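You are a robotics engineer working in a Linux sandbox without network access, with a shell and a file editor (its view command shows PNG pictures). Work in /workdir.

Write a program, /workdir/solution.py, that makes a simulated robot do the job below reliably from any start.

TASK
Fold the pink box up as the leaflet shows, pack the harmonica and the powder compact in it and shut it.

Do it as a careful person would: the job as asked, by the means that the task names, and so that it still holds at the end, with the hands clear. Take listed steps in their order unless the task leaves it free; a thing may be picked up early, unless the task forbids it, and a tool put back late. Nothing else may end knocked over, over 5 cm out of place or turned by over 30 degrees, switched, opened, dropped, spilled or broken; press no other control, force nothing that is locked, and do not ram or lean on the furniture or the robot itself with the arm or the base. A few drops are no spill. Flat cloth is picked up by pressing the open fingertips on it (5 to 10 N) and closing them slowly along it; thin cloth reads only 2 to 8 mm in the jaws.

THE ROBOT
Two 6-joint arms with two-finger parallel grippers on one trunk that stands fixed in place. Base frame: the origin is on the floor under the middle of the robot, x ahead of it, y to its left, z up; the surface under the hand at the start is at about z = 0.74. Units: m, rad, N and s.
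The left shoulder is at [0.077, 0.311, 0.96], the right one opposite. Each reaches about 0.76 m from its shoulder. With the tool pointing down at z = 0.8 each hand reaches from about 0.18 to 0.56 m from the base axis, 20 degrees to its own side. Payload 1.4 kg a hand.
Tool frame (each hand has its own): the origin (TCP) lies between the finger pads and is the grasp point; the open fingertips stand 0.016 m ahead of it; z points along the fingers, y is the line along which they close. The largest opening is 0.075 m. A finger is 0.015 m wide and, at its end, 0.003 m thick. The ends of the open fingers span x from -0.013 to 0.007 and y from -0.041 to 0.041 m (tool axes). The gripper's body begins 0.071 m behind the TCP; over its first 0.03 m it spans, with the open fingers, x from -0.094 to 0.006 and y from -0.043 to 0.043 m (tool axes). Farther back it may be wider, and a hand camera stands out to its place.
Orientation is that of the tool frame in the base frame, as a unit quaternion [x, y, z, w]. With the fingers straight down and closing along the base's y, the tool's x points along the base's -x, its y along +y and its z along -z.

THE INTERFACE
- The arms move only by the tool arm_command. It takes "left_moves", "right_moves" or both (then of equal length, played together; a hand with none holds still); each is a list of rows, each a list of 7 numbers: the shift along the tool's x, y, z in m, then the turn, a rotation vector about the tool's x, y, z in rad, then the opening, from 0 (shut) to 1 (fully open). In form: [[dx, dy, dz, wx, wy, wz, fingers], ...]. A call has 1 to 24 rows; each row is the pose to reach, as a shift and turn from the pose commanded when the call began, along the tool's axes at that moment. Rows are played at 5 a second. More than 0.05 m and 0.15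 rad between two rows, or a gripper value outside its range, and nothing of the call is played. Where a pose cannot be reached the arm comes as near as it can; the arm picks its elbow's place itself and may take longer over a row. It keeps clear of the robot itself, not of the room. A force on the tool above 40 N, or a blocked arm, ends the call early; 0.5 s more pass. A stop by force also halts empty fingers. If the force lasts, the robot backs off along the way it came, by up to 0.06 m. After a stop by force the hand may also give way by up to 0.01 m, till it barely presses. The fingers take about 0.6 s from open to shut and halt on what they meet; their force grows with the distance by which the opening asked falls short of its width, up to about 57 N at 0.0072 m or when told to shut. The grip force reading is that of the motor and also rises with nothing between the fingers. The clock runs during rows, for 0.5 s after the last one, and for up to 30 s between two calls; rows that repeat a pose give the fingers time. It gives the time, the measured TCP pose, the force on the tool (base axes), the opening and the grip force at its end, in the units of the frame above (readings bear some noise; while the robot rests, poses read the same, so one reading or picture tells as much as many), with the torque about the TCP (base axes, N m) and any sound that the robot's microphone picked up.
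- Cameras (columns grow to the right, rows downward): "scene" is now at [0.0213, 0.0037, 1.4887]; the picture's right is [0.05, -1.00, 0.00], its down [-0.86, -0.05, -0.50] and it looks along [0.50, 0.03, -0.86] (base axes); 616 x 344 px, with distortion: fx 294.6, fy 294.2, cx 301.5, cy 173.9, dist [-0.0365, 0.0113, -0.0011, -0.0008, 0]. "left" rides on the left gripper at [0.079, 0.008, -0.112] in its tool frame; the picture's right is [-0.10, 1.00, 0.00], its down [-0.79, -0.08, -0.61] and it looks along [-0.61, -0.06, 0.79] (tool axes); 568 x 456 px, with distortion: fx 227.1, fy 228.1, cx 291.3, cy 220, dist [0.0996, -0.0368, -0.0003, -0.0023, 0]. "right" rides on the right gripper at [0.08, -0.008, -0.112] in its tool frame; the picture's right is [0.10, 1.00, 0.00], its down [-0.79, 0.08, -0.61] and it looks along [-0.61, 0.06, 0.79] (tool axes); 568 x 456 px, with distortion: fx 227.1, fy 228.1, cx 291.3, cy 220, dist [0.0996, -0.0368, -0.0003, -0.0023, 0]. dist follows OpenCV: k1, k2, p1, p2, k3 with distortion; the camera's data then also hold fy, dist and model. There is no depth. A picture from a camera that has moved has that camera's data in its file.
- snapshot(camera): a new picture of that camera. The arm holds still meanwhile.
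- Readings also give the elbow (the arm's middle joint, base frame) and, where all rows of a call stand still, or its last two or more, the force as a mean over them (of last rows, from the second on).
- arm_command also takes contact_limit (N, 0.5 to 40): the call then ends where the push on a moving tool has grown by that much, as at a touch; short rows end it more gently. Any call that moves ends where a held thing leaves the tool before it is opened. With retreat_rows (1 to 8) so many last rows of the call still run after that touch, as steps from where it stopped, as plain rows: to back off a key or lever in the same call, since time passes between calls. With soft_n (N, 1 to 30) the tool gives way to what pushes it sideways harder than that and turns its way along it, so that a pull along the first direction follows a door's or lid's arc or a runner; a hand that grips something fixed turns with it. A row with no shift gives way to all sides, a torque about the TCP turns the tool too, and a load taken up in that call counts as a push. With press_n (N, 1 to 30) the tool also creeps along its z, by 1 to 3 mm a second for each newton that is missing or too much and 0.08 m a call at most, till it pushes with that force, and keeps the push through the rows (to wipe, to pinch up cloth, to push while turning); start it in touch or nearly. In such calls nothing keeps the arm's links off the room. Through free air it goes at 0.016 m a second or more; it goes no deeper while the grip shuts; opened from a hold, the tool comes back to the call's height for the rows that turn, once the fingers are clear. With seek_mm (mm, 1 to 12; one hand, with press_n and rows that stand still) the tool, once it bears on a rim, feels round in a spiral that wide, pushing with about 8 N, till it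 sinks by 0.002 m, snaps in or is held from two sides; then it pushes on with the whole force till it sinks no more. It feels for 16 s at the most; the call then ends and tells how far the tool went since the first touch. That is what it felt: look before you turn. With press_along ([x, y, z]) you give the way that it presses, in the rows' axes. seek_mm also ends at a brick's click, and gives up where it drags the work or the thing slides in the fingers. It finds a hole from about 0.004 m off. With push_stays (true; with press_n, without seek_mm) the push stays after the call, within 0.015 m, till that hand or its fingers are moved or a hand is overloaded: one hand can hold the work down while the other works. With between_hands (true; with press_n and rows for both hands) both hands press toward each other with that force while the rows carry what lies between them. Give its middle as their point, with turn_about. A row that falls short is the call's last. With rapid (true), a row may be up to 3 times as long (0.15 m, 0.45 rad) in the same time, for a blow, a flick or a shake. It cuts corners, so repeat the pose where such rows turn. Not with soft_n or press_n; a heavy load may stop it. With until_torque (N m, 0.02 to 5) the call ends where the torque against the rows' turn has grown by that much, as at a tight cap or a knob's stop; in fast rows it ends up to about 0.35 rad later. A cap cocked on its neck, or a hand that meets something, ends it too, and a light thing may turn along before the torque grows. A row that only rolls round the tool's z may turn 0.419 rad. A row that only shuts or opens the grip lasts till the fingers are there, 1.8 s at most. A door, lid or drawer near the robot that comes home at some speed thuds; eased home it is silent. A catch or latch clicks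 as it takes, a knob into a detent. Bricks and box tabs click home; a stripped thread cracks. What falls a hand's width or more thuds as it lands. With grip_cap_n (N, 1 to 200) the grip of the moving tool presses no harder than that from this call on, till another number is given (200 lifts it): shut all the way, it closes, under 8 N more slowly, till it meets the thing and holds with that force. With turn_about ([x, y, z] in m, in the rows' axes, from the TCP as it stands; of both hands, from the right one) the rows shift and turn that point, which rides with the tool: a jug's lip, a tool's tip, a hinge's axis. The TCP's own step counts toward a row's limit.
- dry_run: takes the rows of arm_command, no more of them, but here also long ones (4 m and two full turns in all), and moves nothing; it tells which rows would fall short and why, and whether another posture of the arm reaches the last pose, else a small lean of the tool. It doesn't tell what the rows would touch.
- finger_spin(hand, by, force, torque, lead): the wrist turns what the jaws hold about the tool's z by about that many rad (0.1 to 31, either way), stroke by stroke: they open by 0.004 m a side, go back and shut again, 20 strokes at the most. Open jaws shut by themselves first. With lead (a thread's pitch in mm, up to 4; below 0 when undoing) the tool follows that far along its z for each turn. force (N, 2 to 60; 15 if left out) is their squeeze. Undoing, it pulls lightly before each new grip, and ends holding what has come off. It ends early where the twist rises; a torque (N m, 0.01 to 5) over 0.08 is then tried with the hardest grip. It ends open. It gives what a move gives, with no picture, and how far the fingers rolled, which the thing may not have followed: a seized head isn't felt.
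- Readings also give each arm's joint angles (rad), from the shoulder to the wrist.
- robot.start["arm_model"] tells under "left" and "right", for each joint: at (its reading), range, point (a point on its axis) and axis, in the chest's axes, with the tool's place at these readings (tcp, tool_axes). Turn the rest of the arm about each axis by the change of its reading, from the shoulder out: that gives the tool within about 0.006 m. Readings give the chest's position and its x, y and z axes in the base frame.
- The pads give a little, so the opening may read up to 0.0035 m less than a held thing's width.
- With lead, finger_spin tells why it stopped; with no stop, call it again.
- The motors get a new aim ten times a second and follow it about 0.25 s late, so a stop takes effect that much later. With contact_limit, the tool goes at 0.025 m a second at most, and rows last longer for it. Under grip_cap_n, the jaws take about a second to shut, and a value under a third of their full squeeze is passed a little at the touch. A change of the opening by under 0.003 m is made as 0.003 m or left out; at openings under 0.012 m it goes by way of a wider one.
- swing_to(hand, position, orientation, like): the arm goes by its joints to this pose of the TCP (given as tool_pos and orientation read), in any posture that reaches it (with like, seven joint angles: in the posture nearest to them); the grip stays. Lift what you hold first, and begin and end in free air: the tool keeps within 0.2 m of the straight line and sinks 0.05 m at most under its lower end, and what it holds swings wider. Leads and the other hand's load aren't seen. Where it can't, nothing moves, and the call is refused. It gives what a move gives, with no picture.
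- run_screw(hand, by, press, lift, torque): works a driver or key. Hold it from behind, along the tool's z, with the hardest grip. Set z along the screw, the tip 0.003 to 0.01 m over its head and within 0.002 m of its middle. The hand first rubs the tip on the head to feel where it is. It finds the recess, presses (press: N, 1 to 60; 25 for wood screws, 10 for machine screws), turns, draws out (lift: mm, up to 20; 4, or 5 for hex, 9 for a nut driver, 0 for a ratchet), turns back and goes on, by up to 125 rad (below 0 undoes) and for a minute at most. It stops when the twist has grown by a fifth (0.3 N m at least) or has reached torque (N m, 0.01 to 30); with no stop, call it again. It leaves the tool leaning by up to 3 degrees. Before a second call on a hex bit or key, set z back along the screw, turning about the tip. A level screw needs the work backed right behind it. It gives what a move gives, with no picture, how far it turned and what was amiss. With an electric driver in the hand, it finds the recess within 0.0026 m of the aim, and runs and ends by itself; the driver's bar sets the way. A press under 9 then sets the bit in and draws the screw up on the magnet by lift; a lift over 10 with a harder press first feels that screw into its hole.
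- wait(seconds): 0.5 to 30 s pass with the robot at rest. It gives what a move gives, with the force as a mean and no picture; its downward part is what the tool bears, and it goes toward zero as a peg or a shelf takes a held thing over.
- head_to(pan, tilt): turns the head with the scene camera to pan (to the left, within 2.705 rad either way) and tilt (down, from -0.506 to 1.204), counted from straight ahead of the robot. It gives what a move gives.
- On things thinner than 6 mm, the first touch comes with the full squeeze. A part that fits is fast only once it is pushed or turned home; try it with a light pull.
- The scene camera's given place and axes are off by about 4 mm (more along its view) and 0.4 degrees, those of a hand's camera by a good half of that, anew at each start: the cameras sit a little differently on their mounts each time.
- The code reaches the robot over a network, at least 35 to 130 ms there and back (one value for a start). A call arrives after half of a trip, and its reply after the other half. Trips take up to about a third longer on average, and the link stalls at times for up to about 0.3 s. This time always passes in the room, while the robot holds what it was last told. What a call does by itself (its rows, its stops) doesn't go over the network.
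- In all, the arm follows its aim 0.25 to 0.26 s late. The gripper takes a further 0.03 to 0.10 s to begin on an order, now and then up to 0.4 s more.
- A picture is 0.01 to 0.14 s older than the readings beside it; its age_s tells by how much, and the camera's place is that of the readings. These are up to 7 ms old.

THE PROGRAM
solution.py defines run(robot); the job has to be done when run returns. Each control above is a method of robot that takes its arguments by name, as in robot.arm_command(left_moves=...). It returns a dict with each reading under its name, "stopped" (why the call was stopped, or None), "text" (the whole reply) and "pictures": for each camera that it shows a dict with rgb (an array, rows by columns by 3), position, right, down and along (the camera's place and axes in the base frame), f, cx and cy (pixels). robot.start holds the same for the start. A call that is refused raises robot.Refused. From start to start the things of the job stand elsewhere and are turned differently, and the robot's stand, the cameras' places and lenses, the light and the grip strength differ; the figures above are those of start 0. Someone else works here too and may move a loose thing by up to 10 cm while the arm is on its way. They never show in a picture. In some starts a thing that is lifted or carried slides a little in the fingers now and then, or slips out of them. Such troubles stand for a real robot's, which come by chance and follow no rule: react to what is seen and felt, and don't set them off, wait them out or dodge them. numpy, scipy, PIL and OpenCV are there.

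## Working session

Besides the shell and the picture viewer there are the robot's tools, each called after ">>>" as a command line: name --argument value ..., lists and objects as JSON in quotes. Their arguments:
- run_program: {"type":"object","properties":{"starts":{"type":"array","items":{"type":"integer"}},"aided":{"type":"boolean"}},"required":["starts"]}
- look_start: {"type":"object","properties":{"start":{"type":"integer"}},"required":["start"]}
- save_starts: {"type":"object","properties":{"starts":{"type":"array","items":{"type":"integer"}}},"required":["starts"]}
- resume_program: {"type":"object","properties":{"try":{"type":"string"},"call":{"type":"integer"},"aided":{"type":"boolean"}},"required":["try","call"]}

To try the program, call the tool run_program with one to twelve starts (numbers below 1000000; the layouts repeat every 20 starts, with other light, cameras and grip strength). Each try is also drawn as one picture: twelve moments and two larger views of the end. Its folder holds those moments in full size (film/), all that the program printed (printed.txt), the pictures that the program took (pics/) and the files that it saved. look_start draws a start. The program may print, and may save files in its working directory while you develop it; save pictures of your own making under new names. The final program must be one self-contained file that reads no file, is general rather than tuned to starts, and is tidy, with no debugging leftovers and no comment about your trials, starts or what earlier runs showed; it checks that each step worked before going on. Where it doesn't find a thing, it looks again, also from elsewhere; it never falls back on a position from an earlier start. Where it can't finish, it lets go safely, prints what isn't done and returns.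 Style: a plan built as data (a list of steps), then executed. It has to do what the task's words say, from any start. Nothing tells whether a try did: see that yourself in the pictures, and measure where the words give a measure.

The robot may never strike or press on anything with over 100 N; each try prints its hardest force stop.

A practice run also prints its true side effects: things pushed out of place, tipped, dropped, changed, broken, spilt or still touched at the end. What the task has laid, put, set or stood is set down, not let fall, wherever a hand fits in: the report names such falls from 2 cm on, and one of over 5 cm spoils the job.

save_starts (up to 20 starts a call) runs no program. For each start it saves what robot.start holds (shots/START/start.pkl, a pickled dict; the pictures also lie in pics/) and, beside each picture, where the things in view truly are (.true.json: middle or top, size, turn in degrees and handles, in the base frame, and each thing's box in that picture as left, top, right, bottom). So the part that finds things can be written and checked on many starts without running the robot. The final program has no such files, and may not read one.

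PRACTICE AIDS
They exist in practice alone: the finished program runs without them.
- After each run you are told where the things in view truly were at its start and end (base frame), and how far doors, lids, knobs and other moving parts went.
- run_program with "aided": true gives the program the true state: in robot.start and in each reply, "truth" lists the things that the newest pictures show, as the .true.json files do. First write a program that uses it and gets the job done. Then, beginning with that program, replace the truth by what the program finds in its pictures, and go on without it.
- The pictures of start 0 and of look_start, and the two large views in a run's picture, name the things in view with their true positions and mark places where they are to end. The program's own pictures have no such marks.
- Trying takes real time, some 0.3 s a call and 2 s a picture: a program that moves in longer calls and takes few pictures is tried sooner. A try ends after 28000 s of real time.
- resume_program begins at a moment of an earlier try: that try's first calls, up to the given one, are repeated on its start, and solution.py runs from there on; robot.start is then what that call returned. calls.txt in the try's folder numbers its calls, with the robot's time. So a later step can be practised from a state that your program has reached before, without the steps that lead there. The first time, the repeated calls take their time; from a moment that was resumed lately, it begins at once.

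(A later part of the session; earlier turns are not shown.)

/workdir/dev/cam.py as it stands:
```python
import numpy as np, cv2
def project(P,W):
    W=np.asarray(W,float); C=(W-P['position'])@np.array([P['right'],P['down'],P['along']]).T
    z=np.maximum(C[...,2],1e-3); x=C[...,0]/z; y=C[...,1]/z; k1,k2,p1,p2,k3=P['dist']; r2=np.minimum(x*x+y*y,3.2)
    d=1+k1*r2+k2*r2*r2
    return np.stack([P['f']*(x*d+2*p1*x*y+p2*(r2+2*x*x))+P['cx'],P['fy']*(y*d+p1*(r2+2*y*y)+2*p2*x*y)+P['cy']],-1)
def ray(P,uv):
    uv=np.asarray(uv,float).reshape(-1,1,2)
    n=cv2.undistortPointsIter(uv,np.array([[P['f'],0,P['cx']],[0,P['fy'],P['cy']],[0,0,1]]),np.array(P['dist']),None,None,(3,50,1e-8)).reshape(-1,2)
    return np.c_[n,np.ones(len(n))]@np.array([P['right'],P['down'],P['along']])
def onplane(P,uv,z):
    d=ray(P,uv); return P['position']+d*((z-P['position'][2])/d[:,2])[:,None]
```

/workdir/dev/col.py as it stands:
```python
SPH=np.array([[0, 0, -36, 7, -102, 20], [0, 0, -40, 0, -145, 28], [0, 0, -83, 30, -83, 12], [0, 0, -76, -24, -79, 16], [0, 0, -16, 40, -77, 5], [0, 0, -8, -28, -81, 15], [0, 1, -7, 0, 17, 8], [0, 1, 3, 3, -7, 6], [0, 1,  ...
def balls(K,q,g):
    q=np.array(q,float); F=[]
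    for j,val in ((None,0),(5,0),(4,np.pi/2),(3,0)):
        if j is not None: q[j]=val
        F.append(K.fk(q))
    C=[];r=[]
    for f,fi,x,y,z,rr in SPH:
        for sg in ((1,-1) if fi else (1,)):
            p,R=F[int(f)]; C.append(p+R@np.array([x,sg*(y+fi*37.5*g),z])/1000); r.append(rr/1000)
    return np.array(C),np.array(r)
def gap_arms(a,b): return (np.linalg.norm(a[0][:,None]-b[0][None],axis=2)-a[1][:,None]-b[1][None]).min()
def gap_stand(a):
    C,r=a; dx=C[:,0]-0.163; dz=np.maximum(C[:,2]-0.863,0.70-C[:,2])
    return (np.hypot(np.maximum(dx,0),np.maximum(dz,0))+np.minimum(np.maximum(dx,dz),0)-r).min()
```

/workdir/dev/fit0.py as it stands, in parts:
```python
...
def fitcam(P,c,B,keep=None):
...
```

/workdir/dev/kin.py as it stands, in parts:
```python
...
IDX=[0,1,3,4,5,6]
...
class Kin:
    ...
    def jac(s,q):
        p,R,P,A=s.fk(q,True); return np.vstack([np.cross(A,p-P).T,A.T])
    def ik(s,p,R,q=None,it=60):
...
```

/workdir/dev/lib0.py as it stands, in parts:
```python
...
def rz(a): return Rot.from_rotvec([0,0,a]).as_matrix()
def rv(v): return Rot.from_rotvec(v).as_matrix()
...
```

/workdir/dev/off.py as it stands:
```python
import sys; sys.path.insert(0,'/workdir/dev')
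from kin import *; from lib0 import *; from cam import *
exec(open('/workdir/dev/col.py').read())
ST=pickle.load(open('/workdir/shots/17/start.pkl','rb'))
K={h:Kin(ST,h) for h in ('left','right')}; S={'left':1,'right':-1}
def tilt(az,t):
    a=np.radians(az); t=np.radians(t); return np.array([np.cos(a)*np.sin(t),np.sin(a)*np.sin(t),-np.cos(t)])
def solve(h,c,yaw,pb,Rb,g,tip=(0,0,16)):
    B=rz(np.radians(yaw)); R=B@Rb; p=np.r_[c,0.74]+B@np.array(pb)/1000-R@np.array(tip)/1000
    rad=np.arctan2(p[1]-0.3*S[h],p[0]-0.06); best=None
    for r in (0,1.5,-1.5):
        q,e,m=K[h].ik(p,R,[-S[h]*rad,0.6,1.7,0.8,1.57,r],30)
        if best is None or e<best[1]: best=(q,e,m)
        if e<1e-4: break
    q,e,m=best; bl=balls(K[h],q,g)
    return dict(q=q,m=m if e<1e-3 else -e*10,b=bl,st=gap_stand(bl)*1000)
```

>>> run_program --starts '[14]' --aided true

```text
start 14: the program ran to its end; ended at 18 s after 17 calls; force stops 0; side effects: none; picture: runs/014_start14/film.png
truly, at the start (base frame, m): pink box middle [0.357, 0.058, 0.741], turned 36.0 degrees; harmonica middle [0.548, 0.211, 0.749], turned -113.0 degrees; pink box inside top [0.356, 0.059, 0.743], turned 36.0 degrees; powder compact middle [0.597, -0.151, 0.748], turned -85.0 degrees; cedar block middle [0.295, -0.435, 0.779], turned -73.0 degrees; brush middle [0.37, -0.435, 0.784], turned -88.0 degrees; folded grey shorts middle [0.336, -0.432, 0.763], turned -89.0 degrees; folded black shorts middle [0.323, -0.442, 0.747], turned -91.0 degrees; cedar ring middle [0.335, 0.505, 0.79], turned -81.0 degrees; folded orange t-shirt middle [0.336, 0.51, 0.771], turned -89.0 degrees; folded red t-shirt middle [0.335, 0.502, 0.75], turned -91.0 degrees; pink box lid flap middle [0.179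, 0.304, 0.741], turned to 0.0 degrees (shut 90.0, open 0.0); green t-shirt middle [0.57, -0.401, 0.776], its own corners (two of the hem, then the upper outer ends) [[0.491, -0.405, 0.745], [0.563, -0.397, 0.745], [0.619, -0.499, 0.745], [0.515, -0.324, 0.745]], the middle of its top edge [0.654, -0.424, 0.749], 21% lying open; pink box right lid wing middle [0.314, 0.287, 0.741], turned to 0.0 degrees (shut 90.0, open 0.0); white tray middle [0.567, -0.41, 0.765], turned -90.0 degrees; pink box lid middle [0.236, 0.226, 0.741], turned to -0.0 degrees (shut 90.0, open 0.0)
truly, at the end (base frame, m): pink box middle [0.349, 0.051, 0.742], turned 35.0 degrees; harmonica middle [0.548, 0.211, 0.749], turned -113.0 degrees; pink box inside top [0.348, 0.053, 0.743], turned 35.0 degrees; powder compact middle [0.597, -0.151, 0.748], turned -85.0 degrees; pink box left side middle [0.258, -0.013, 0.742], turned to 0.9 degrees (shut 90.0, open 0.0); pink box right side middle [0.44, 0.116, 0.742], turned to 0.5 degrees (shut 90.0, open 0.0); pink box left front ear middle [0.317, -0.096, 0.742], turned to -0.0 degrees (shut 90.0, open 0.0); pink box right front ear middle [0.499, 0.032, 0.742], turned to -0.1 degrees (shut 90.0, open 0.0); pink box left back ear middle [0.199, 0.071, 0.742], turned to 0.6 degrees (shut 90.0, open 0.0); pink box right back ear middle [0.38, 0.199, 0.742], turned to 1.0 degrees (shut 90.0, open 0.0); pink box front wall middle [0.41, -0.035, 0.742], turned to -0.2 degrees (shut 90.0, open 0.0); pink box back wall middle [0.288, 0.138, 0.742], turned to 0.1 degrees (shut 90.0, open 0.0); pink box wall top middle [0.429, -0.062, 0.742], turned to 0.1 degrees (shut 90.0, open 0.0); pink box inner wall middle [0.448, -0.089, 0.742], turned to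 0.1 degrees (shut 90.0, open 0.0); pink box right lid wing middle [0.309, 0.281, 0.742], turned to 0.0 degrees (shut 90.0, open 0.0); pink box lid middle [0.229, 0.221, 0.742], turned to -0.1 degrees (shut 90.0, open 0.0)
truly, parts that move: pink box lid flap turns from 90 (shut) to 0 (open) degrees: 0 at the start, 0 to 0 on the way, 0 at the end; pink box right lid wing turns from 90 (shut) to 0 (open) degrees: 0 at the start, 0 to 0 on the way, 0 at the end; pink box lid turns from 90 (shut) to 0 (open) degrees: -0 at the start, -0.2 to -0 on the way, -0.1 at the end; pink box left side turns from 90 (shut) to 0 (open) degrees: -0 at the start, -0 to 2 on the way, 0.9 at the end; pink box right side turns from 90 (shut) to 0 (open) degrees: -0 at the start, -0 to 1 on the way, 0.5 at the end; pink box left front ear turns from 90 (shut) to 0 (open) degrees: -0 at the start, -0 to -0 on the way, -0 at the end; pink box right front ear turns from 90 (shut) to 0 (open) degrees: -0 at the start, -0.1 to -0 on the way, -0.1 at the end; pink box right back ear turns from 90 (shut) to 0 (open) degrees: 0 at the start, 0 to 1 on the way, 1 at the end
   T box=(0.357, 0.058, 0.741, 36.0, 0)
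   LOOK left tcp [ 5.  12.  -3.3] deg [ 1.1  1.9 -2.7] 99 0.03
   T box=(0.357, 0.058, 0.741, 36.0, 0)
   LOOK right tcp [ 2.9 -7.4 -1.1] deg [-2.4  0.5  2.3] 100 0.07
#6  l tip [152.9 -11.4  -1.6] lag [2.9 0.6 3.4] F [ 1.7 -2.1  1.6] gap 0.0751 
#6  r tip [-148.2  -13.2    2.7] lag [ 1.8 -1.2  7.6] F [-2.3 -0.2  6.2] gap 0.0751 
#7  l tip [138.1 -13.   -1.1] lag [18.1 -0.9  1.9] F [ 3.6 -3.9 -0.2] gap 0.0751 
#7  r tip [-140.3  -14.2    1.7] lag [-20.4  -2.2   4.7] F [-6.1 -0.2  5.7] gap 0.0751 
#8  l tip [135.8  -7.9  13.4] lag [13.2  4.1 -6.9] F [ 2.  -0.6 -3. ] gap 0.0751 
#8  r tip [-142.5  -14.7   11.9] lag [-20.   -2.7  -8.4] F [ 0.8  0.4 -4.1] gap 0.0751 
   T box=(0.351, 0.057, 0.751, 36.0, 2) Rs=1.0 Ls=2.0
#10  l tip [119.9 -11.9  28.6] lag [ 3.2  0.1 -5.9] F [ 1.9 -4.  -1.4] gap 0.0751 
#10  r tip [-124.   -13.    30.6] lag [-7.4 -1.1 -3.9] F [ 2.5  0.  -1.4] gap 0.0751 
   T box=(0.349, 0.051, 0.742, 35.0, 0) Ls=0.9 Rs=0.5 RBe=1.0 LBe=0.6
#12  l tip [109.1  -7.5  39.1] lag [ 1.7  4.5 -7.7] F [ 2. -1. -2.] gap 0.0751 
#12  r tip [-112.2  -11.9   40.5] lag [-5.   0.1 -6.2] F [-0.3  0.6 -2.5] gap 0.0751 
   T box=(0.349, 0.051, 0.742, 35.0, 0) Ls=0.9 Rs=0.5 LBe=0.6 RBe=1.0
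#14  l tip [ 98.7 -10.6  50.8] lag [ 3.6  1.4 -5.3] F [ 2.5 -4.3 -0.8] gap 0.0751 
#14  r tip [-97.3 -10.4  55.2] lag [-2.2  1.6 -0.9] F [-1.5 -0.  -0.3] gap 0.0751 
   T box=(0.349, 0.051, 0.742, 35.0, 0) Ls=0.9 Rs=0.5 LBe=0.6 RBe=1.0
   T box=(0.349, 0.051, 0.742, 35.0, 0) Ls=0.9 Rs=0.5 LBe=0.6 RBe=1.0
```

```bash
cd /workdir; cat > /tmp/t.py <<'EOF'
exec(open('/workdir/dev/off.py').read())
import glob
rows=[]
for f in sorted(glob.glob('runs/*/log.pkl')):
    L=pickle.load(open(f,'rb')); KK={h:Kin(L[0],h) for h in S}; prev={h:np.array(L[0][h+'_joint angles'])[IDX] for h in S}; bad=set()
    for o in L[1:]:
        if o['_call'][0]!='arm_command': continue
        for h in S:
            if h+'_moves' not in o['_call'][1]: continue
            if o['stopped']: bad.add(h)
            q=np.array(o[h+'_joint angles'])[IDX]; qc,e,m=KK[h].ik(*o['_cmd'][h],q)
            if h not in bad and e<1e-4:
                tau=KK[h].jac(q).T@np.r_[o[h+'_force'],o[h+'_wrist_torque']]
                rows.append(np.r_[q-qc,tau,np.sign(qc-prev[h])*(abs(qc-prev[h])>0.03)])
            prev[h]=qc
r=np.array(rows); print(len(r))
for j in range(6):
    A=np.c_[r[:,j],np.ones(len(r))]; k=np.linalg.lstsq(A,r[:,6+j],rcond=None)[0]
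    free=abs(r[:,:6]).max(1)<0.03
    print(j,'k',k,'res',np.std(A@k-r[:,6+j]).round(3),'range',r[:,j].min().round(3),r[:,j].max().round(3),'free lag + -',[ (r[free&(r[:,12+j]==s),j].mean().round(4),r[free&(r[:,12+j]==s),j].std().round(4)) for s in (1,-1)])
EOF
python3 /tmp/t.py 2>&1 | sed 's/np.float64//g'
```

```text
134
0 k [73.4371 -0.0465] res 0.328 range -0.042 0.011 free lag + - [((-0.0021), (0.002)), ((0.0052), (0.0026))]
1 k [41.2459 -0.1574] res 0.896 range -0.088 0.022 free lag + - [((-0.0131), (0.0049)), ((0.0117), (0.0061))]
2 k [102.9478   0.0549] res 0.819 range -0.022 0.025 free lag + - [((-0.0015), (0.008)), ((0.011), (0.0052))]
3 k [11.3741  0.1525] res 0.932 range -0.025 0.134 free lag + - [((-0.0045), (0.007)), ((0.0023), (0.0074))]
4 k [11.8016  0.026 ] res 0.169 range -0.03 0.073 free lag + - [((-0.007), (0.0032)), ((0.0067), (0.0047))]
5 k [ 7.6597 -0.0447] res 0.11 range -0.026 0.01 free lag + - [((-0.0036), (0.004)), ((0.0061), (0.0019))]
```

```bash
cd /workdir; cat > /tmp/t.py <<'EOF'
exec(open('/workdir/dev/off.py').read()); exec(open('/workdir/dev/fit0.py').read())
import glob
for f in ['002_start18','005_start4','006_start17','009_start17','013_start14','014_start14']:
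    L=pickle.load(open(f'runs/{f}/log.pkl','rb')); KK={h:Kin(L[0],h) for h in S}; print(f)
    for i,o in enumerate(L):
        if 'left_tool_pos' in o: last=o
        for t in o['truth']:
            if t['name']=='pink box': c=np.array(t['centre']); c[2]=0.743; B=rz(np.radians(t['yaw']))
        if i>12 and f!='005_start4': break
        for h,P in o['pictures'].items():
            if h=='scene': continue
            Q,d,k,res=fitcam(P,c,B)
            if k<70: continue
            p=np.array(last[h+'_tool_pos']); pt=Q['position']+rv(d[3:])@(p-P['position']); q=np.array(last[h+'_joint angles'])[IDX]
            print(' ',h[0],i,k,'q',q.round(1),'tcp',((pt-p)*1000).round(1),np.degrees(d[3:]).round(1),'dq deg',np.degrees(np.linalg.solve(KK[h].jac(q),np.r_[pt-p,d[3:]])).round(1))
EOF
python3 /tmp/t.py 2>&1 | sed 's/np.float64//g'
```

```text
numpy/_core/fromnumeric.py:3860: RuntimeWarning: Mean of empty slice.
  return _methods._mean(a, axis=axis, dtype=dtype,
numpy/_core/_methods.py:144: RuntimeWarning: invalid value encountered in scalar divide
  ret = ret.dtype.type(ret / rcount)
002_start18
  r 0 132 q [-0.6  0.1  1.8  1.2  1.6 -0.6] tcp [ 7.7  9.1 -0.8] [2.5 3.  1.1] dq deg [ 2.3  3.7 -3.4  3.6 -0.3  1.2]
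  l 0 143 q [-0.6  0.1  1.7  1.3  1.6 -0.6] tcp [ 12.8 -20.1 -33.3] [-3.9  1.1 -1.2] dq deg [ 3.2  2.8  4.7 -4.4 -2.8  2. ]
  l 2 158 q [0.3 0.2 1.7 1.2 1.6 0.3] tcp [10.5 10.1 -1.7] [ 1.2  4.8 -0.7] dq deg [-2.3  6.1 -6.3  5.1 -0.3 -3. ]
  r 7 130 q [0.6 0.6 1.4 1.1 1.6 0.6] tcp [ 5.5 -8.5 -0.9] [-2.2  1.8  0.9] dq deg [-1.   2.7 -3.9  4.   0.7 -1.9]
  r 9 86 q [0.4 0.6 1.8 0.7 1.6 0.4] tcp [ 3.7 -3.3  1.2] [-1.9  3.2  0.8] dq deg [-0.4  3.4 -5.4  5.8  0.4 -1.2]
005_start4
  r 0 105 q [-0.4  0.1  1.7  1.3  1.6 -0.4] tcp [ 5.5 -1.6  2.2] [0.  1.1 1.2] dq deg [ 0.5  2.1 -2.6  1.5  0.4 -0.6]
  l 0 164 q [-0.8  0.4  1.4  1.3  1.6 -0.8] tcp [-4.6 -4.  -1.1] [ 0.9 -2.1  2.5] dq deg [-0.7 -3.1  4.3 -3.3 -0.9  1.8]
  l 2 102 q [-0.2  0.7  1.7  1.2  1.5  0.1] tcp [-3.4 -3.7 -3.4] [ 2.2 -3.5  2.4] dq deg [ 0.3 -4.2  5.9 -5.7  0.4  3. ]
  l 4 97 q [-0.1  1.   1.   1.4  1.5  0.2] tcp [ 0.1  6.8 -3.9] [-2.6 -2.9  0.7] dq deg [-1.9 -2.5  4.6 -4.5 -2.4 -2.1]
  l 6 108 q [0.  1.1 0.8 1.5 1.5 0.3] tcp [ 2.6  3.3 -4.5] [-0.3 -1.4  1.5] dq deg [-0.7 -1.3  3.  -3.1 -0.5  0.6]
  l 8 109 q [0.1 0.8 1.4 1.2 1.4 0.4] tcp [ 1.9  1.  -4. ] [ 0.5 -1.6  1.9] dq deg [-0.4 -1.1  2.2 -2.8  0.1  1.7]
  r 11 127 q [0.5 1.  0.9 1.5 1.5 0.2] tcp [ 5.1 -0.2  0.7] [-1.4  0.1  0.7] dq deg [ 0.2  2.7 -4.9  2.9  1.3 -0.2]
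  r 13 128 q [0.5 1.  0.9 1.5 1.5 0.2] tcp [ 5.2 -0.1  0.1] [-1.4  0.1  0.7] dq deg [ 0.2  2.7 -4.9  2.9  1.3 -0.2]
  r 15 134 q [0.5 1.  0.9 1.5 1.5 0.2] tcp [ 5.  -0.2  0.5] [-1.5 -0.1  0.8] dq deg [ 0.3  2.6 -4.8  2.9  1.4 -0.2]
006_start17
  r 0 125 q [-0.6  0.1  1.6  1.4  1.6 -0.6] tcp [13.4 -1.6  2.5] [ 1.7 -1.2  1.9] dq deg [ 0.3  2.5 -3.6  1.1 -2.1 -1.6]
  l 0 172 q [-0.6  0.1  1.7  1.4  1.6 -0.6] tcp [-13.5   0.7   6.2] [ 1.7 -5.3  2.3] dq deg [-2.5 -7.   5.4 -3.8 -1.4 -0.2]
  l 2 118 q [0.7 0.8 1.4 1.  1.6 1. ] tcp [-4.4 -5.6  6.4] [-2.8 -1.8  2.2] dq deg [ 0.5 -3.8  4.9 -4.4 -0.9  2.7]
  r 10 155 q [ 0.   0.8  1.7  0.9  0.8 -0.3] tcp [ 6.5 -1.7  4.6] [ 1.5 -2.2  0.6] dq deg [-0.6 -0.3 -0.8  0.2 -1.2 -2. ]
  r 12 145 q [ 0.   0.8  1.7  0.8  0.8 -0.2] tcp [ 7.1 -1.9  4.5] [ 1.5 -2.1  0.5] dq deg [-0.7 -0.2 -0.9  0.4 -1.2 -2. ]
009_start17
  r 0 125 q [-0.6  0.1  1.6  1.4  1.6 -0.6] tcp [13.4 -1.6  2.5] [ 1.7 -1.2  1.9] dq deg [ 0.3  2.5 -3.6  1.1 -2.1 -1.6]
  l 0 172 q [-0.6  0.1  1.7  1.4  1.6 -0.6] tcp [-13.5   0.7   6.2] [ 1.7 -5.3  2.3] dq deg [-2.5 -7.   5.4 -3.8 -1.4 -0.2]
  l 2 121 q [0.5 0.4 2.1 0.3 1.3 0.8] tcp [-3.6  1.8 10.3] [-2.7 -2.1  1.4] dq deg [-0.5 -4.2  4.5 -3.9 -1.   1.3]
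  r 8 87 q [0.4 0.7 1.8 0.7 1.5 0.1] tcp [3.4 1.2 6. ] [1.1 0.1 1.4] dq deg [-0.3 -0.3 -1.1  1.2 -1.1 -1.7]
  r 12 89 q [0.4 0.7 1.8 0.6 1.6 0.2] tcp [3.1 0.2 3.8] [1.1 0.  0.7] dq deg [-0.5 -0.3 -0.6  0.5 -1.  -1.2]
013_start14
  r 0 112 q [-0.5  0.1  1.8  1.2  1.6 -0.5] tcp [8.1 3.9 8.8] [1.1 2.5 2.8] dq deg [ 1.9  3.2 -5.1  4.6  0.2 -0.9]
  l 0 202 q [-0.7  0.1  1.6  1.5  1.6 -0.7] tcp [ 3.7 -4.7 -4.3] [-2.4  1.8 -3. ] dq deg [ 1.1  2.1 -1.   1.7 -0.8 -1.9]
  l 3 98 q [ 0.5  0.9  1.3  0.9  1.6 -0.5] tcp [ 5.1 12.3 -3. ] [ 1.3  2.2 -2.8] dq deg [-1.4  2.5 -3.5  3.6  0.1 -4.2]
  l 12 70 q [ 0.6  0.9  1.5  0.6  1.9 -0.3] tcp [ 7.  10.4 -2.6] [ 3.   2.9 -3.9] dq deg [-1.2  2.3 -3.4  3.4 -0.  -5.4]
014_start14
  r 0 112 q [-0.5  0.1  1.8  1.2  1.6 -0.5] tcp [8.1 3.9 8.8] [1.1 2.5 2.8] dq deg [ 1.9  3.2 -5.1  4.6  0.2 -0.9]
  l 0 202 q [-0.7  0.1  1.6  1.5  1.6 -0.7] tcp [ 3.7 -4.7 -4.3] [-2.4  1.8 -3. ] dq deg [ 1.1  2.1 -1.   1.7 -0.8 -1.9]
  l 3 99 q [ 0.4  1.   1.1  1.1  1.5 -0.5] tcp [ 5.  12.  -3.3] [ 1.1  1.9 -2.7] dq deg [-1.2  2.8 -4.3  3.9  0.3 -3.9]
  r 4 100 q [0.8 0.4 2.1 0.5 1.6 1.8] tcp [ 2.9 -7.4 -1.1] [-2.4  0.5  2.3] dq deg [-0.8  1.  -1.9  2.9  0.9 -3.3]
```

```bash
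cd /workdir; ls; ls dev runs; cat dev/mk.sh; cat dev/lib0.py
```

```text
dev
pics
runs
shots
solution.py
start0
v
dev:
cam.py
col.py
e1.py
e2.py
e3.py
e4.py
e5.py
e6.py
e7.py
fit0.py
fitcol.py
kin.py
lib0.py
lib1.py
mk.sh
off.py
show.py

runs:
002_start18
003_start17
004_start17
005_start4
006_start17
007_start17
008_start17
009_start17
010_start17
011_start14
012_start17
013_start14
014_start14
#!/bin/bash
cd /workdir; cat dev/lib0.py dev/kin.py dev/cam.py dev/fit0.py dev/lib1.py "$@" > solution.py
import numpy as np, pickle, time
from scipy.spatial.transform import Rotation as Rot
np.set_printoptions(precision=4, suppress=True, linewidth=200)
DOWN = np.diag([-1., 1., -1.])
def rz(a): return Rot.from_rotvec([0,0,a]).as_matrix()
def rv(v): return Rot.from_rotvec(v).as_matrix()
def unit(v): v=np.array(v,float); return v/np.linalg.norm(v)
def frame(z,y):
    z=unit(z); y=np.array(y,float); y=unit(y-z*(y@z)); return np.c_[np.cross(y,z),y,z]
class Bot:
    def __init__(s, robot):
        s.r=robot; s.last=robot.start; s.log=[robot.start]
        s.cmd={h:s.meas(h) for h in ('left','right')}
        s.grip={h:min(1,s.last[h+'_finger_gap']/0.075) for h in ('left','right')}
    def meas(s,h):
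        return np.array(s.last[h+'_tool_pos']), Rot.from_quat(s.last[h+'_orientation']).as_matrix()
    def call(s,name,**k):
        t=time.time()
        o=getattr(s.r,name)(**k); o['_call']=(name,k); o['_cmd']=dict(s.cmd); s.log.append(o)
        if 'left_tool_pos' in o: s.last=o
        return o
    def save(s):
        pickle.dump(s.log,open('log.pkl','wb'))
    def go(s, left=None, right=None, v=0.04, w=0.13, hold=0, **k):
        tg={h:t for h,t in (('left',left),('right',right)) if t is not None}
        n=1
        for h,t in tg.items():
            p,R=s.cmd[h]
            n=max(n,int(np.ceil(np.linalg.norm(np.array(t[0])-p)/v)),int(np.ceil(Rot.from_matrix(R.T@t[1]).magnitude()/w)))
        path={}
        for h,t in tg.items():
            p,R=s.cmd[h]; d=Rot.from_matrix(R.T@t[1]).as_rotvec(); g=t[2] if len(t)>2 else s.grip[h]
            path[h]=[(p+(np.array(t[0])-p)*min(1,i/n),R@rv(d*min(1,i/n)),g) for i in range(1,n+1+hold)]
        return s.play(path,**k)
    def play(s,path,**k):
        n=len(next(iter(path.values())))
        for a in range(0,n,24):
            kw={}
            for h,pp in path.items():
                p,R=s.cmd[h]
                kw[h+'_moves']=[[float(x) for x in (*(R.T@(q-p)),*Rot.from_matrix(R.T@Q).as_rotvec(),g)] for q,Q,g in pp[a:a+24]]
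                q,Q,g=pp[a:a+24][-1]; s.cmd[h]=(np.array(q),Q); s.grip[h]=g
            o=s.call('arm_command',**kw,**k)
            if 'out of reach' in o['text']: o['stopped']=[l for l in o['text'].split(chr(10)) if 'out of reach' in l]
            if o['stopped']:
                print('STOPPED',o['stopped'])
                for h in path: s.cmd[h]=s.meas(h)
                break
        return o
    def rep(s,h,tag=''):
        p,R=s.meas(h); q,Q=s.cmd[h]
        print(tag,h,'t',s.last['clock'],'p',p,'err mm',((p-q)*1000).round(1),'deg',np.degrees(Rot.from_matrix(R@Q.T).as_rotvec()).round(1),'F',s.last[h+'_force'],'gap',s.last[h+'_finger_gap'],'q',s.last[h+'_joint angles'])
```

```bash
cd /workdir; cat dev/kin.py dev/cam.py dev/fit0.py dev/lib1.py; cat dev/off.py dev/show.py
```

```text
import numpy as np, pickle
from scipy.spatial.transform import Rotation as Rot
IDX=[0,1,3,4,5,6]
def rod(a,t):
    K=np.array([[0,-a[2],a[1]],[a[2],0,-a[0]],[-a[1],a[0],0]]); return np.eye(3)+np.sin(t)*K+(1-np.cos(t))*K@K
class Kin:
    def __init__(s,start,h):
        m=start['arm_model'][h]; c=np.array(start['chest position']); A=np.array(start['chest axes']).T
        s.q0=np.array(m['at'])[IDX]; s.lim=np.array(m['range'])[IDX]
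        s.pt=np.array(m['point'])[IDX]@A.T+c; ax=np.array(m['axis'])[IDX]@A.T; s.ax=ax/np.linalg.norm(ax,axis=1)[:,None]
        s.p0=A@np.array(m['tcp'])+c; s.R0=Rot.from_matrix(A@np.array(m['tool_axes']).T).as_matrix()
    def fk(s,q,full=False):
        R=np.eye(3); t=np.zeros(3); P=[];Ax=[]
        for i in range(6):
            P.append(R@s.pt[i]+t); Ax.append(R@s.ax[i])
            Q=rod(s.ax[i],q[i]-s.q0[i]); t=R@(s.pt[i]-Q@s.pt[i])+t; R=R@Q
        if full: return R@s.p0+t,R@s.R0,np.array(P),np.array(Ax)
        return R@s.p0+t,R@s.R0
    def jac(s,q):
        p,R,P,A=s.fk(q,True); return np.vstack([np.cross(A,p-P).T,A.T])
    def ik(s,p,R,q=None,it=60):
        q=s.q0.copy() if q is None else np.array(q,float)
        for _ in range(it):
            p1,R1,P,A=s.fk(q,True); e=np.r_[p-p1,0.2*Rot.from_matrix(R@R1.T).as_rotvec()]
            if np.linalg.norm(e)<1e-5: break
            J=np.vstack([np.cross(A,p1-P).T,0.2*A.T]); d=np.linalg.solve(J.T@J+1e-4*np.eye(6),J.T@e)
            d*=min(1,0.4/np.abs(d).max()); q=np.clip(q+d,s.lim[:,0],s.lim[:,1])
        return q,np.linalg.norm(e),np.minimum(q-s.lim[:,0],s.lim[:,1]-q).min()
import numpy as np, cv2
def project(P,W):
    W=np.asarray(W,float); C=(W-P['position'])@np.array([P['right'],P['down'],P['along']]).T
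    z=np.maximum(C[...,2],1e-3); x=C[...,0]/z; y=C[...,1]/z; k1,k2,p1,p2,k3=P['dist']; r2=np.minimum(x*x+y*y,3.2)
    d=1+k1*r2+k2*r2*r2
    return np.stack([P['f']*(x*d+2*p1*x*y+p2*(r2+2*x*x))+P['cx'],P['fy']*(y*d+p1*(r2+2*y*y)+2*p2*x*y)+P['cy']],-1)
def ray(P,uv):
    uv=np.asarray(uv,float).reshape(-1,1,2)
    n=cv2.undistortPointsIter(uv,np.array([[P['f'],0,P['cx']],[0,P['fy'],P['cy']],[0,0,1]]),np.array(P['dist']),None,None,(3,50,1e-8)).reshape(-1,2)
    return np.c_[n,np.ones(len(n))]@np.array([P['right'],P['down'],P['along']])
def onplane(P,uv,z):
    d=ray(P,uv); return P['position']+d*((z-P['position'][2])/d[:,2])[:,None]
import numpy as np, cv2
from scipy.ndimage import map_coordinates, gaussian_filter
from scipy.spatial.transform import Rotation as Rot
HALF=np.array([(0,-200),(28,-200),(28,-203),(61,-203),(61,-200),(76,-200),(79,-137),(82,-135),(84,-132.5),(128,-132.5),(138.6,-112),(138.6,-73),(140.6,-73),(140.6,73),(138.6,73),(138.6,113),(128,134.5),(84,134.5),(81,137),
 (79,144),(92.3,148.6),(112,170),(128.3,200.5),(128.3,253),(80,273),(75,278.7),(64,328.5),(0,328.5)])/1000
def pinkness(rgb):
    f=gaussian_filter(rgb.astype(np.float32),(0.7,0.7,0)); return (f[...,0]+f[...,2]-2*f[...,1])/(f.sum(2)+30)
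def outline(step=0.005):
    P=np.vstack([HALF,HALF[::-1][1:]*[-1,1]]); pts=[];nr=[]
    for a,b in zip(P[:-1],P[1:]):
        L=np.linalg.norm(b-a)
        if L<0.012: continue
        n=int(L/step); t=(b-a)/L
        for k in range(n): pts.append(a+(b-a)*(k+.5)/n); nr.append([t[1],-t[0]])
    return np.array(pts),np.array(nr)
def moved(P,d):
    Q=dict(P); R=Rot.from_rotvec(d[3:]).as_matrix()
    for k in ('right','down','along'): Q[k]=R@P[k]
    Q['position']=P['position']+d[:3]; return Q
def fitcam(P,c,B,keep=None):
    m=pinkness(P['rgb']); lum=P['rgb'].astype(np.float32).mean(2); pts,nr=outline()
    if keep is not None: k=keep(pts); pts,nr=pts[k],nr[k]
    X=np.c_[pts,0*pts[:,0]]@B.T+c; N=np.c_[nr,0*pts[:,0]]@B.T; d=np.zeros(6); h,w=m.shape
    for rng in (25,18,12,8,5,4,3):
        Q=moved(P,d); uv=project(Q,X); T=project(Q,X+0.001*np.cross([0,0,1],N))-uv; n=np.c_[T[:,1],-T[:,0]]; n/=np.linalg.norm(n,axis=1)[:,None]+1e-9
        n*=np.sign((n*(project(Q,X+0.001*N)-uv)).sum(1))[:,None]
        s=np.arange(-rng-3,rng+3.01,0.5); S=uv[:,None]+n[:,None]*s[None,:,None]
        pr=map_coordinates(m,[S[...,1],S[...,0]],order=1,mode='nearest'); pl=map_coordinates(lum,[S[...,1],S[...,0]],order=1,mode='nearest')
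        g=gaussian_filter(pr,(0,1.5),order=(0,1))[:,6:-6]; j=g.argmin(1)+6; i=np.arange(len(j))
        ok=(pr[i,j-6]-pr[i,j+6]>0.05)&(pl[i,j+6]>0.62*pl[i,j-6])&(uv[:,0]>4)&(uv[:,0]<w-4)&(uv[:,1]>4)&(uv[:,1]<h-4)&((X-Q['position'])@Q['along']>0.03)
        tgt=uv+n*s[j][:,None]
        for _ in range(4):
            f=lambda d:((project(moved(P,d),X[ok])-tgt[ok])*n[ok]).sum(1)
            r=f(d); J=np.stack([(f(d+1e-5*e)-r)/1e-5 for e in np.eye(6)],1); W=1/(1+(r/(0.25*rng))**2)
            pri=1/np.array([.01]*3+[.05]*3)**2
            d=d-np.linalg.solve(J.T@(J*W[:,None])+np.diag(pri),J.T@(W*r)+pri*d)
    return moved(P,d),d,ok.sum(),np.median(abs(r))
SHORT={'left side':'Ls','right side':'Rs','left front ear':'LFe','right front ear':'RFe','left back ear':'LBe','right back ear':'RBe','front wall':'FW','wall top':'WT','inner wall':'IW','back wall':'BW','lid':'Lid','lid flap':'Flap','left lid wing':'Lw','right lid wing':'Rw'}
class Exp(Bot):
    def __init__(s,robot):
        super().__init__(robot)
        s.kin={h:Kin(START,h) for h in ('left','right')} if 'START' in globals() else None
        s.err={h:(np.zeros(3),np.eye(3)) for h in ('left','right')}
        s.truth(robot.start)
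    def truth(s,o,show=False):
        a={}
        for t in o.get('truth',[]):
            if t['name']=='pink box':
                s.c=np.array(t['centre']); s.c[2]=0.74; s.B=rz(np.radians(t['yaw'])); a['box']=(*t['centre'],t['yaw'],t['tilt'])
            elif t['name'][9:] in SHORT and 'now' in t: a[SHORT[t['name'][9:]]]=t['now']
        if show: print('   T',' '.join(f'{k}={v}' for k,v in a.items() if k=='box' or abs(v)>0.3))
        return a
    def W(s,u,v,w): return s.c+s.B@np.array([u,v,w])/1000
    def look(s,h,keep=None):
        o=s.call('snapshot',camera=h); P=o['pictures'][h]; s.truth(o,True)
        Q,d,k,res=fitcam(P,s.c+[0,0,0.003],s.B,keep); p,R=s.meas(h)
        pt=Q['position']+rv(d[3:])@(p-P['position']); s.err[h]=(pt-p,rv(d[3:]))
        print('   LOOK',h,'tcp',((pt-p)*1000).round(1),'deg',np.degrees(d[3:]).round(1),k,round(res,2))
    def tgt(s,h,pb,Rb,g,tip=(0,0,16)):
        R=s.B@Rb; p=s.W(*pb)-R@np.array(tip)/1000; e,E=s.err[h]
        return {h:(p-e,E.T@R,g)}
    def where(s,h,tip=(0,0,16),tag=''):
        p,R=s.meas(h); e,E=s.err[h]; q,Q=s.cmd[h]
        x=s.B.T@(p+e+E@R@np.array(tip)/1000-s.c)*1000
        lag=s.B.T@(p+R@np.array(tip)/1000-q-Q@np.array(tip)/1000)*1000
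        print(f"#{len(s.log)-1}",tag,h[0],'tip',x.round(1),'lag',lag.round(1),'F',(s.B.T@s.last[h+'_force']).round(1),'gap',s.last[h+'_finger_gap'],[l for l in s.last['text'].split('\n') if 'sound' in l or 'heard' in l] or '')
    def peek(s,cam='scene'):
        return s.truth(s.call('snapshot',camera=cam),True)
def tilt(az,t):
    a=np.radians(az); t=np.radians(t); return np.array([np.cos(a)*np.sin(t),np.sin(a)*np.sin(t),-np.cos(t)])
import io,sys,contextlib
class Replay:
    def __init__(s,robot,run,n):
        s.robot=robot; s.L=pickle.load(open(f'/workdir/runs/{run}/log.pkl','rb')); s.start=s.L[0]; s.i=0; s.n=n; s.Refused=robot.Refused
        s.out=sys.stdout; sys.stdout=io.StringIO()
    def __getattr__(s,name):
        def f(**k):
            s.i+=1
            if s.i<=s.n:
                o=dict(s.L[s.i]); assert o['_call'][0]==name,(s.i,name)
                return o
            sys.stdout=s.out
            return getattr(s.robot,name)(**k)
        return f
import sys; sys.path.insert(0,'/workdir/dev')
from kin import *; from lib0 import *; from cam import *
exec(open('/workdir/dev/col.py').read())
ST=pickle.load(open('/workdir/shots/17/start.pkl','rb'))
K={h:Kin(ST,h) for h in ('left','right')}; S={'left':1,'right':-1}
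def tilt(az,t):
    a=np.radians(az); t=np.radians(t); return np.array([np.cos(a)*np.sin(t),np.sin(a)*np.sin(t),-np.cos(t)])
def solve(h,c,yaw,pb,Rb,g,tip=(0,0,16)):
    B=rz(np.radians(yaw)); R=B@Rb; p=np.r_[c,0.74]+B@np.array(pb)/1000-R@np.array(tip)/1000
    rad=np.arctan2(p[1]-0.3*S[h],p[0]-0.06); best=None
    for r in (0,1.5,-1.5):
        q,e,m=K[h].ik(p,R,[-S[h]*rad,0.6,1.7,0.8,1.57,r],30)
        if best is None or e<best[1]: best=(q,e,m)
        if e<1e-4: break
    q,e,m=best; bl=balls(K[h],q,g)
    return dict(q=q,m=m if e<1e-3 else -e*10,b=bl,st=gap_stand(bl)*1000)
import sys,glob
from PIL import Image
run=sorted(glob.glob('/workdir/runs/*'+(sys.argv[1] if sys.argv[1]!='-' else '')+'*'))[-1]
if sys.argv[1]!='-': run=sorted(glob.glob(f'/workdir/runs/{sys.argv[1]}*'))[-1]
fs=sorted(glob.glob(run+'/pics/*.png'))
if len(sys.argv)<3: print(run,[(i,f.split('/')[-1][:-4]) for i,f in enumerate(fs)]); sys.exit()
ims=[]
for a in sys.argv[2:]:
    a,*crop=a.split(':')
    im=Image.open(fs[int(a)]).convert('RGB')
    if 'scene' not in fs[int(a)]: im=im.rotate(180)
    if crop: im=im.crop(tuple(map(int,crop[0].split(','))))
    elif 'scene' in fs[int(a)]: im=im.crop((150,60,470,300))
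    else: im=im.crop((40,100,528,456))
    ims.append(im.resize((560,int(560*im.height/im.width)),Image.LANCZOS))
n=len(ims); c=min(n,3) if n!=4 else 2; h=max(i.height for i in ims)
W=Image.new('RGB',(560*c,h*((n+c-1)//c)))
for i,im in enumerate(ims): W.paste(im,(560*(i%c),h*(i//c)))
W.save('/workdir/v/a.png')
```

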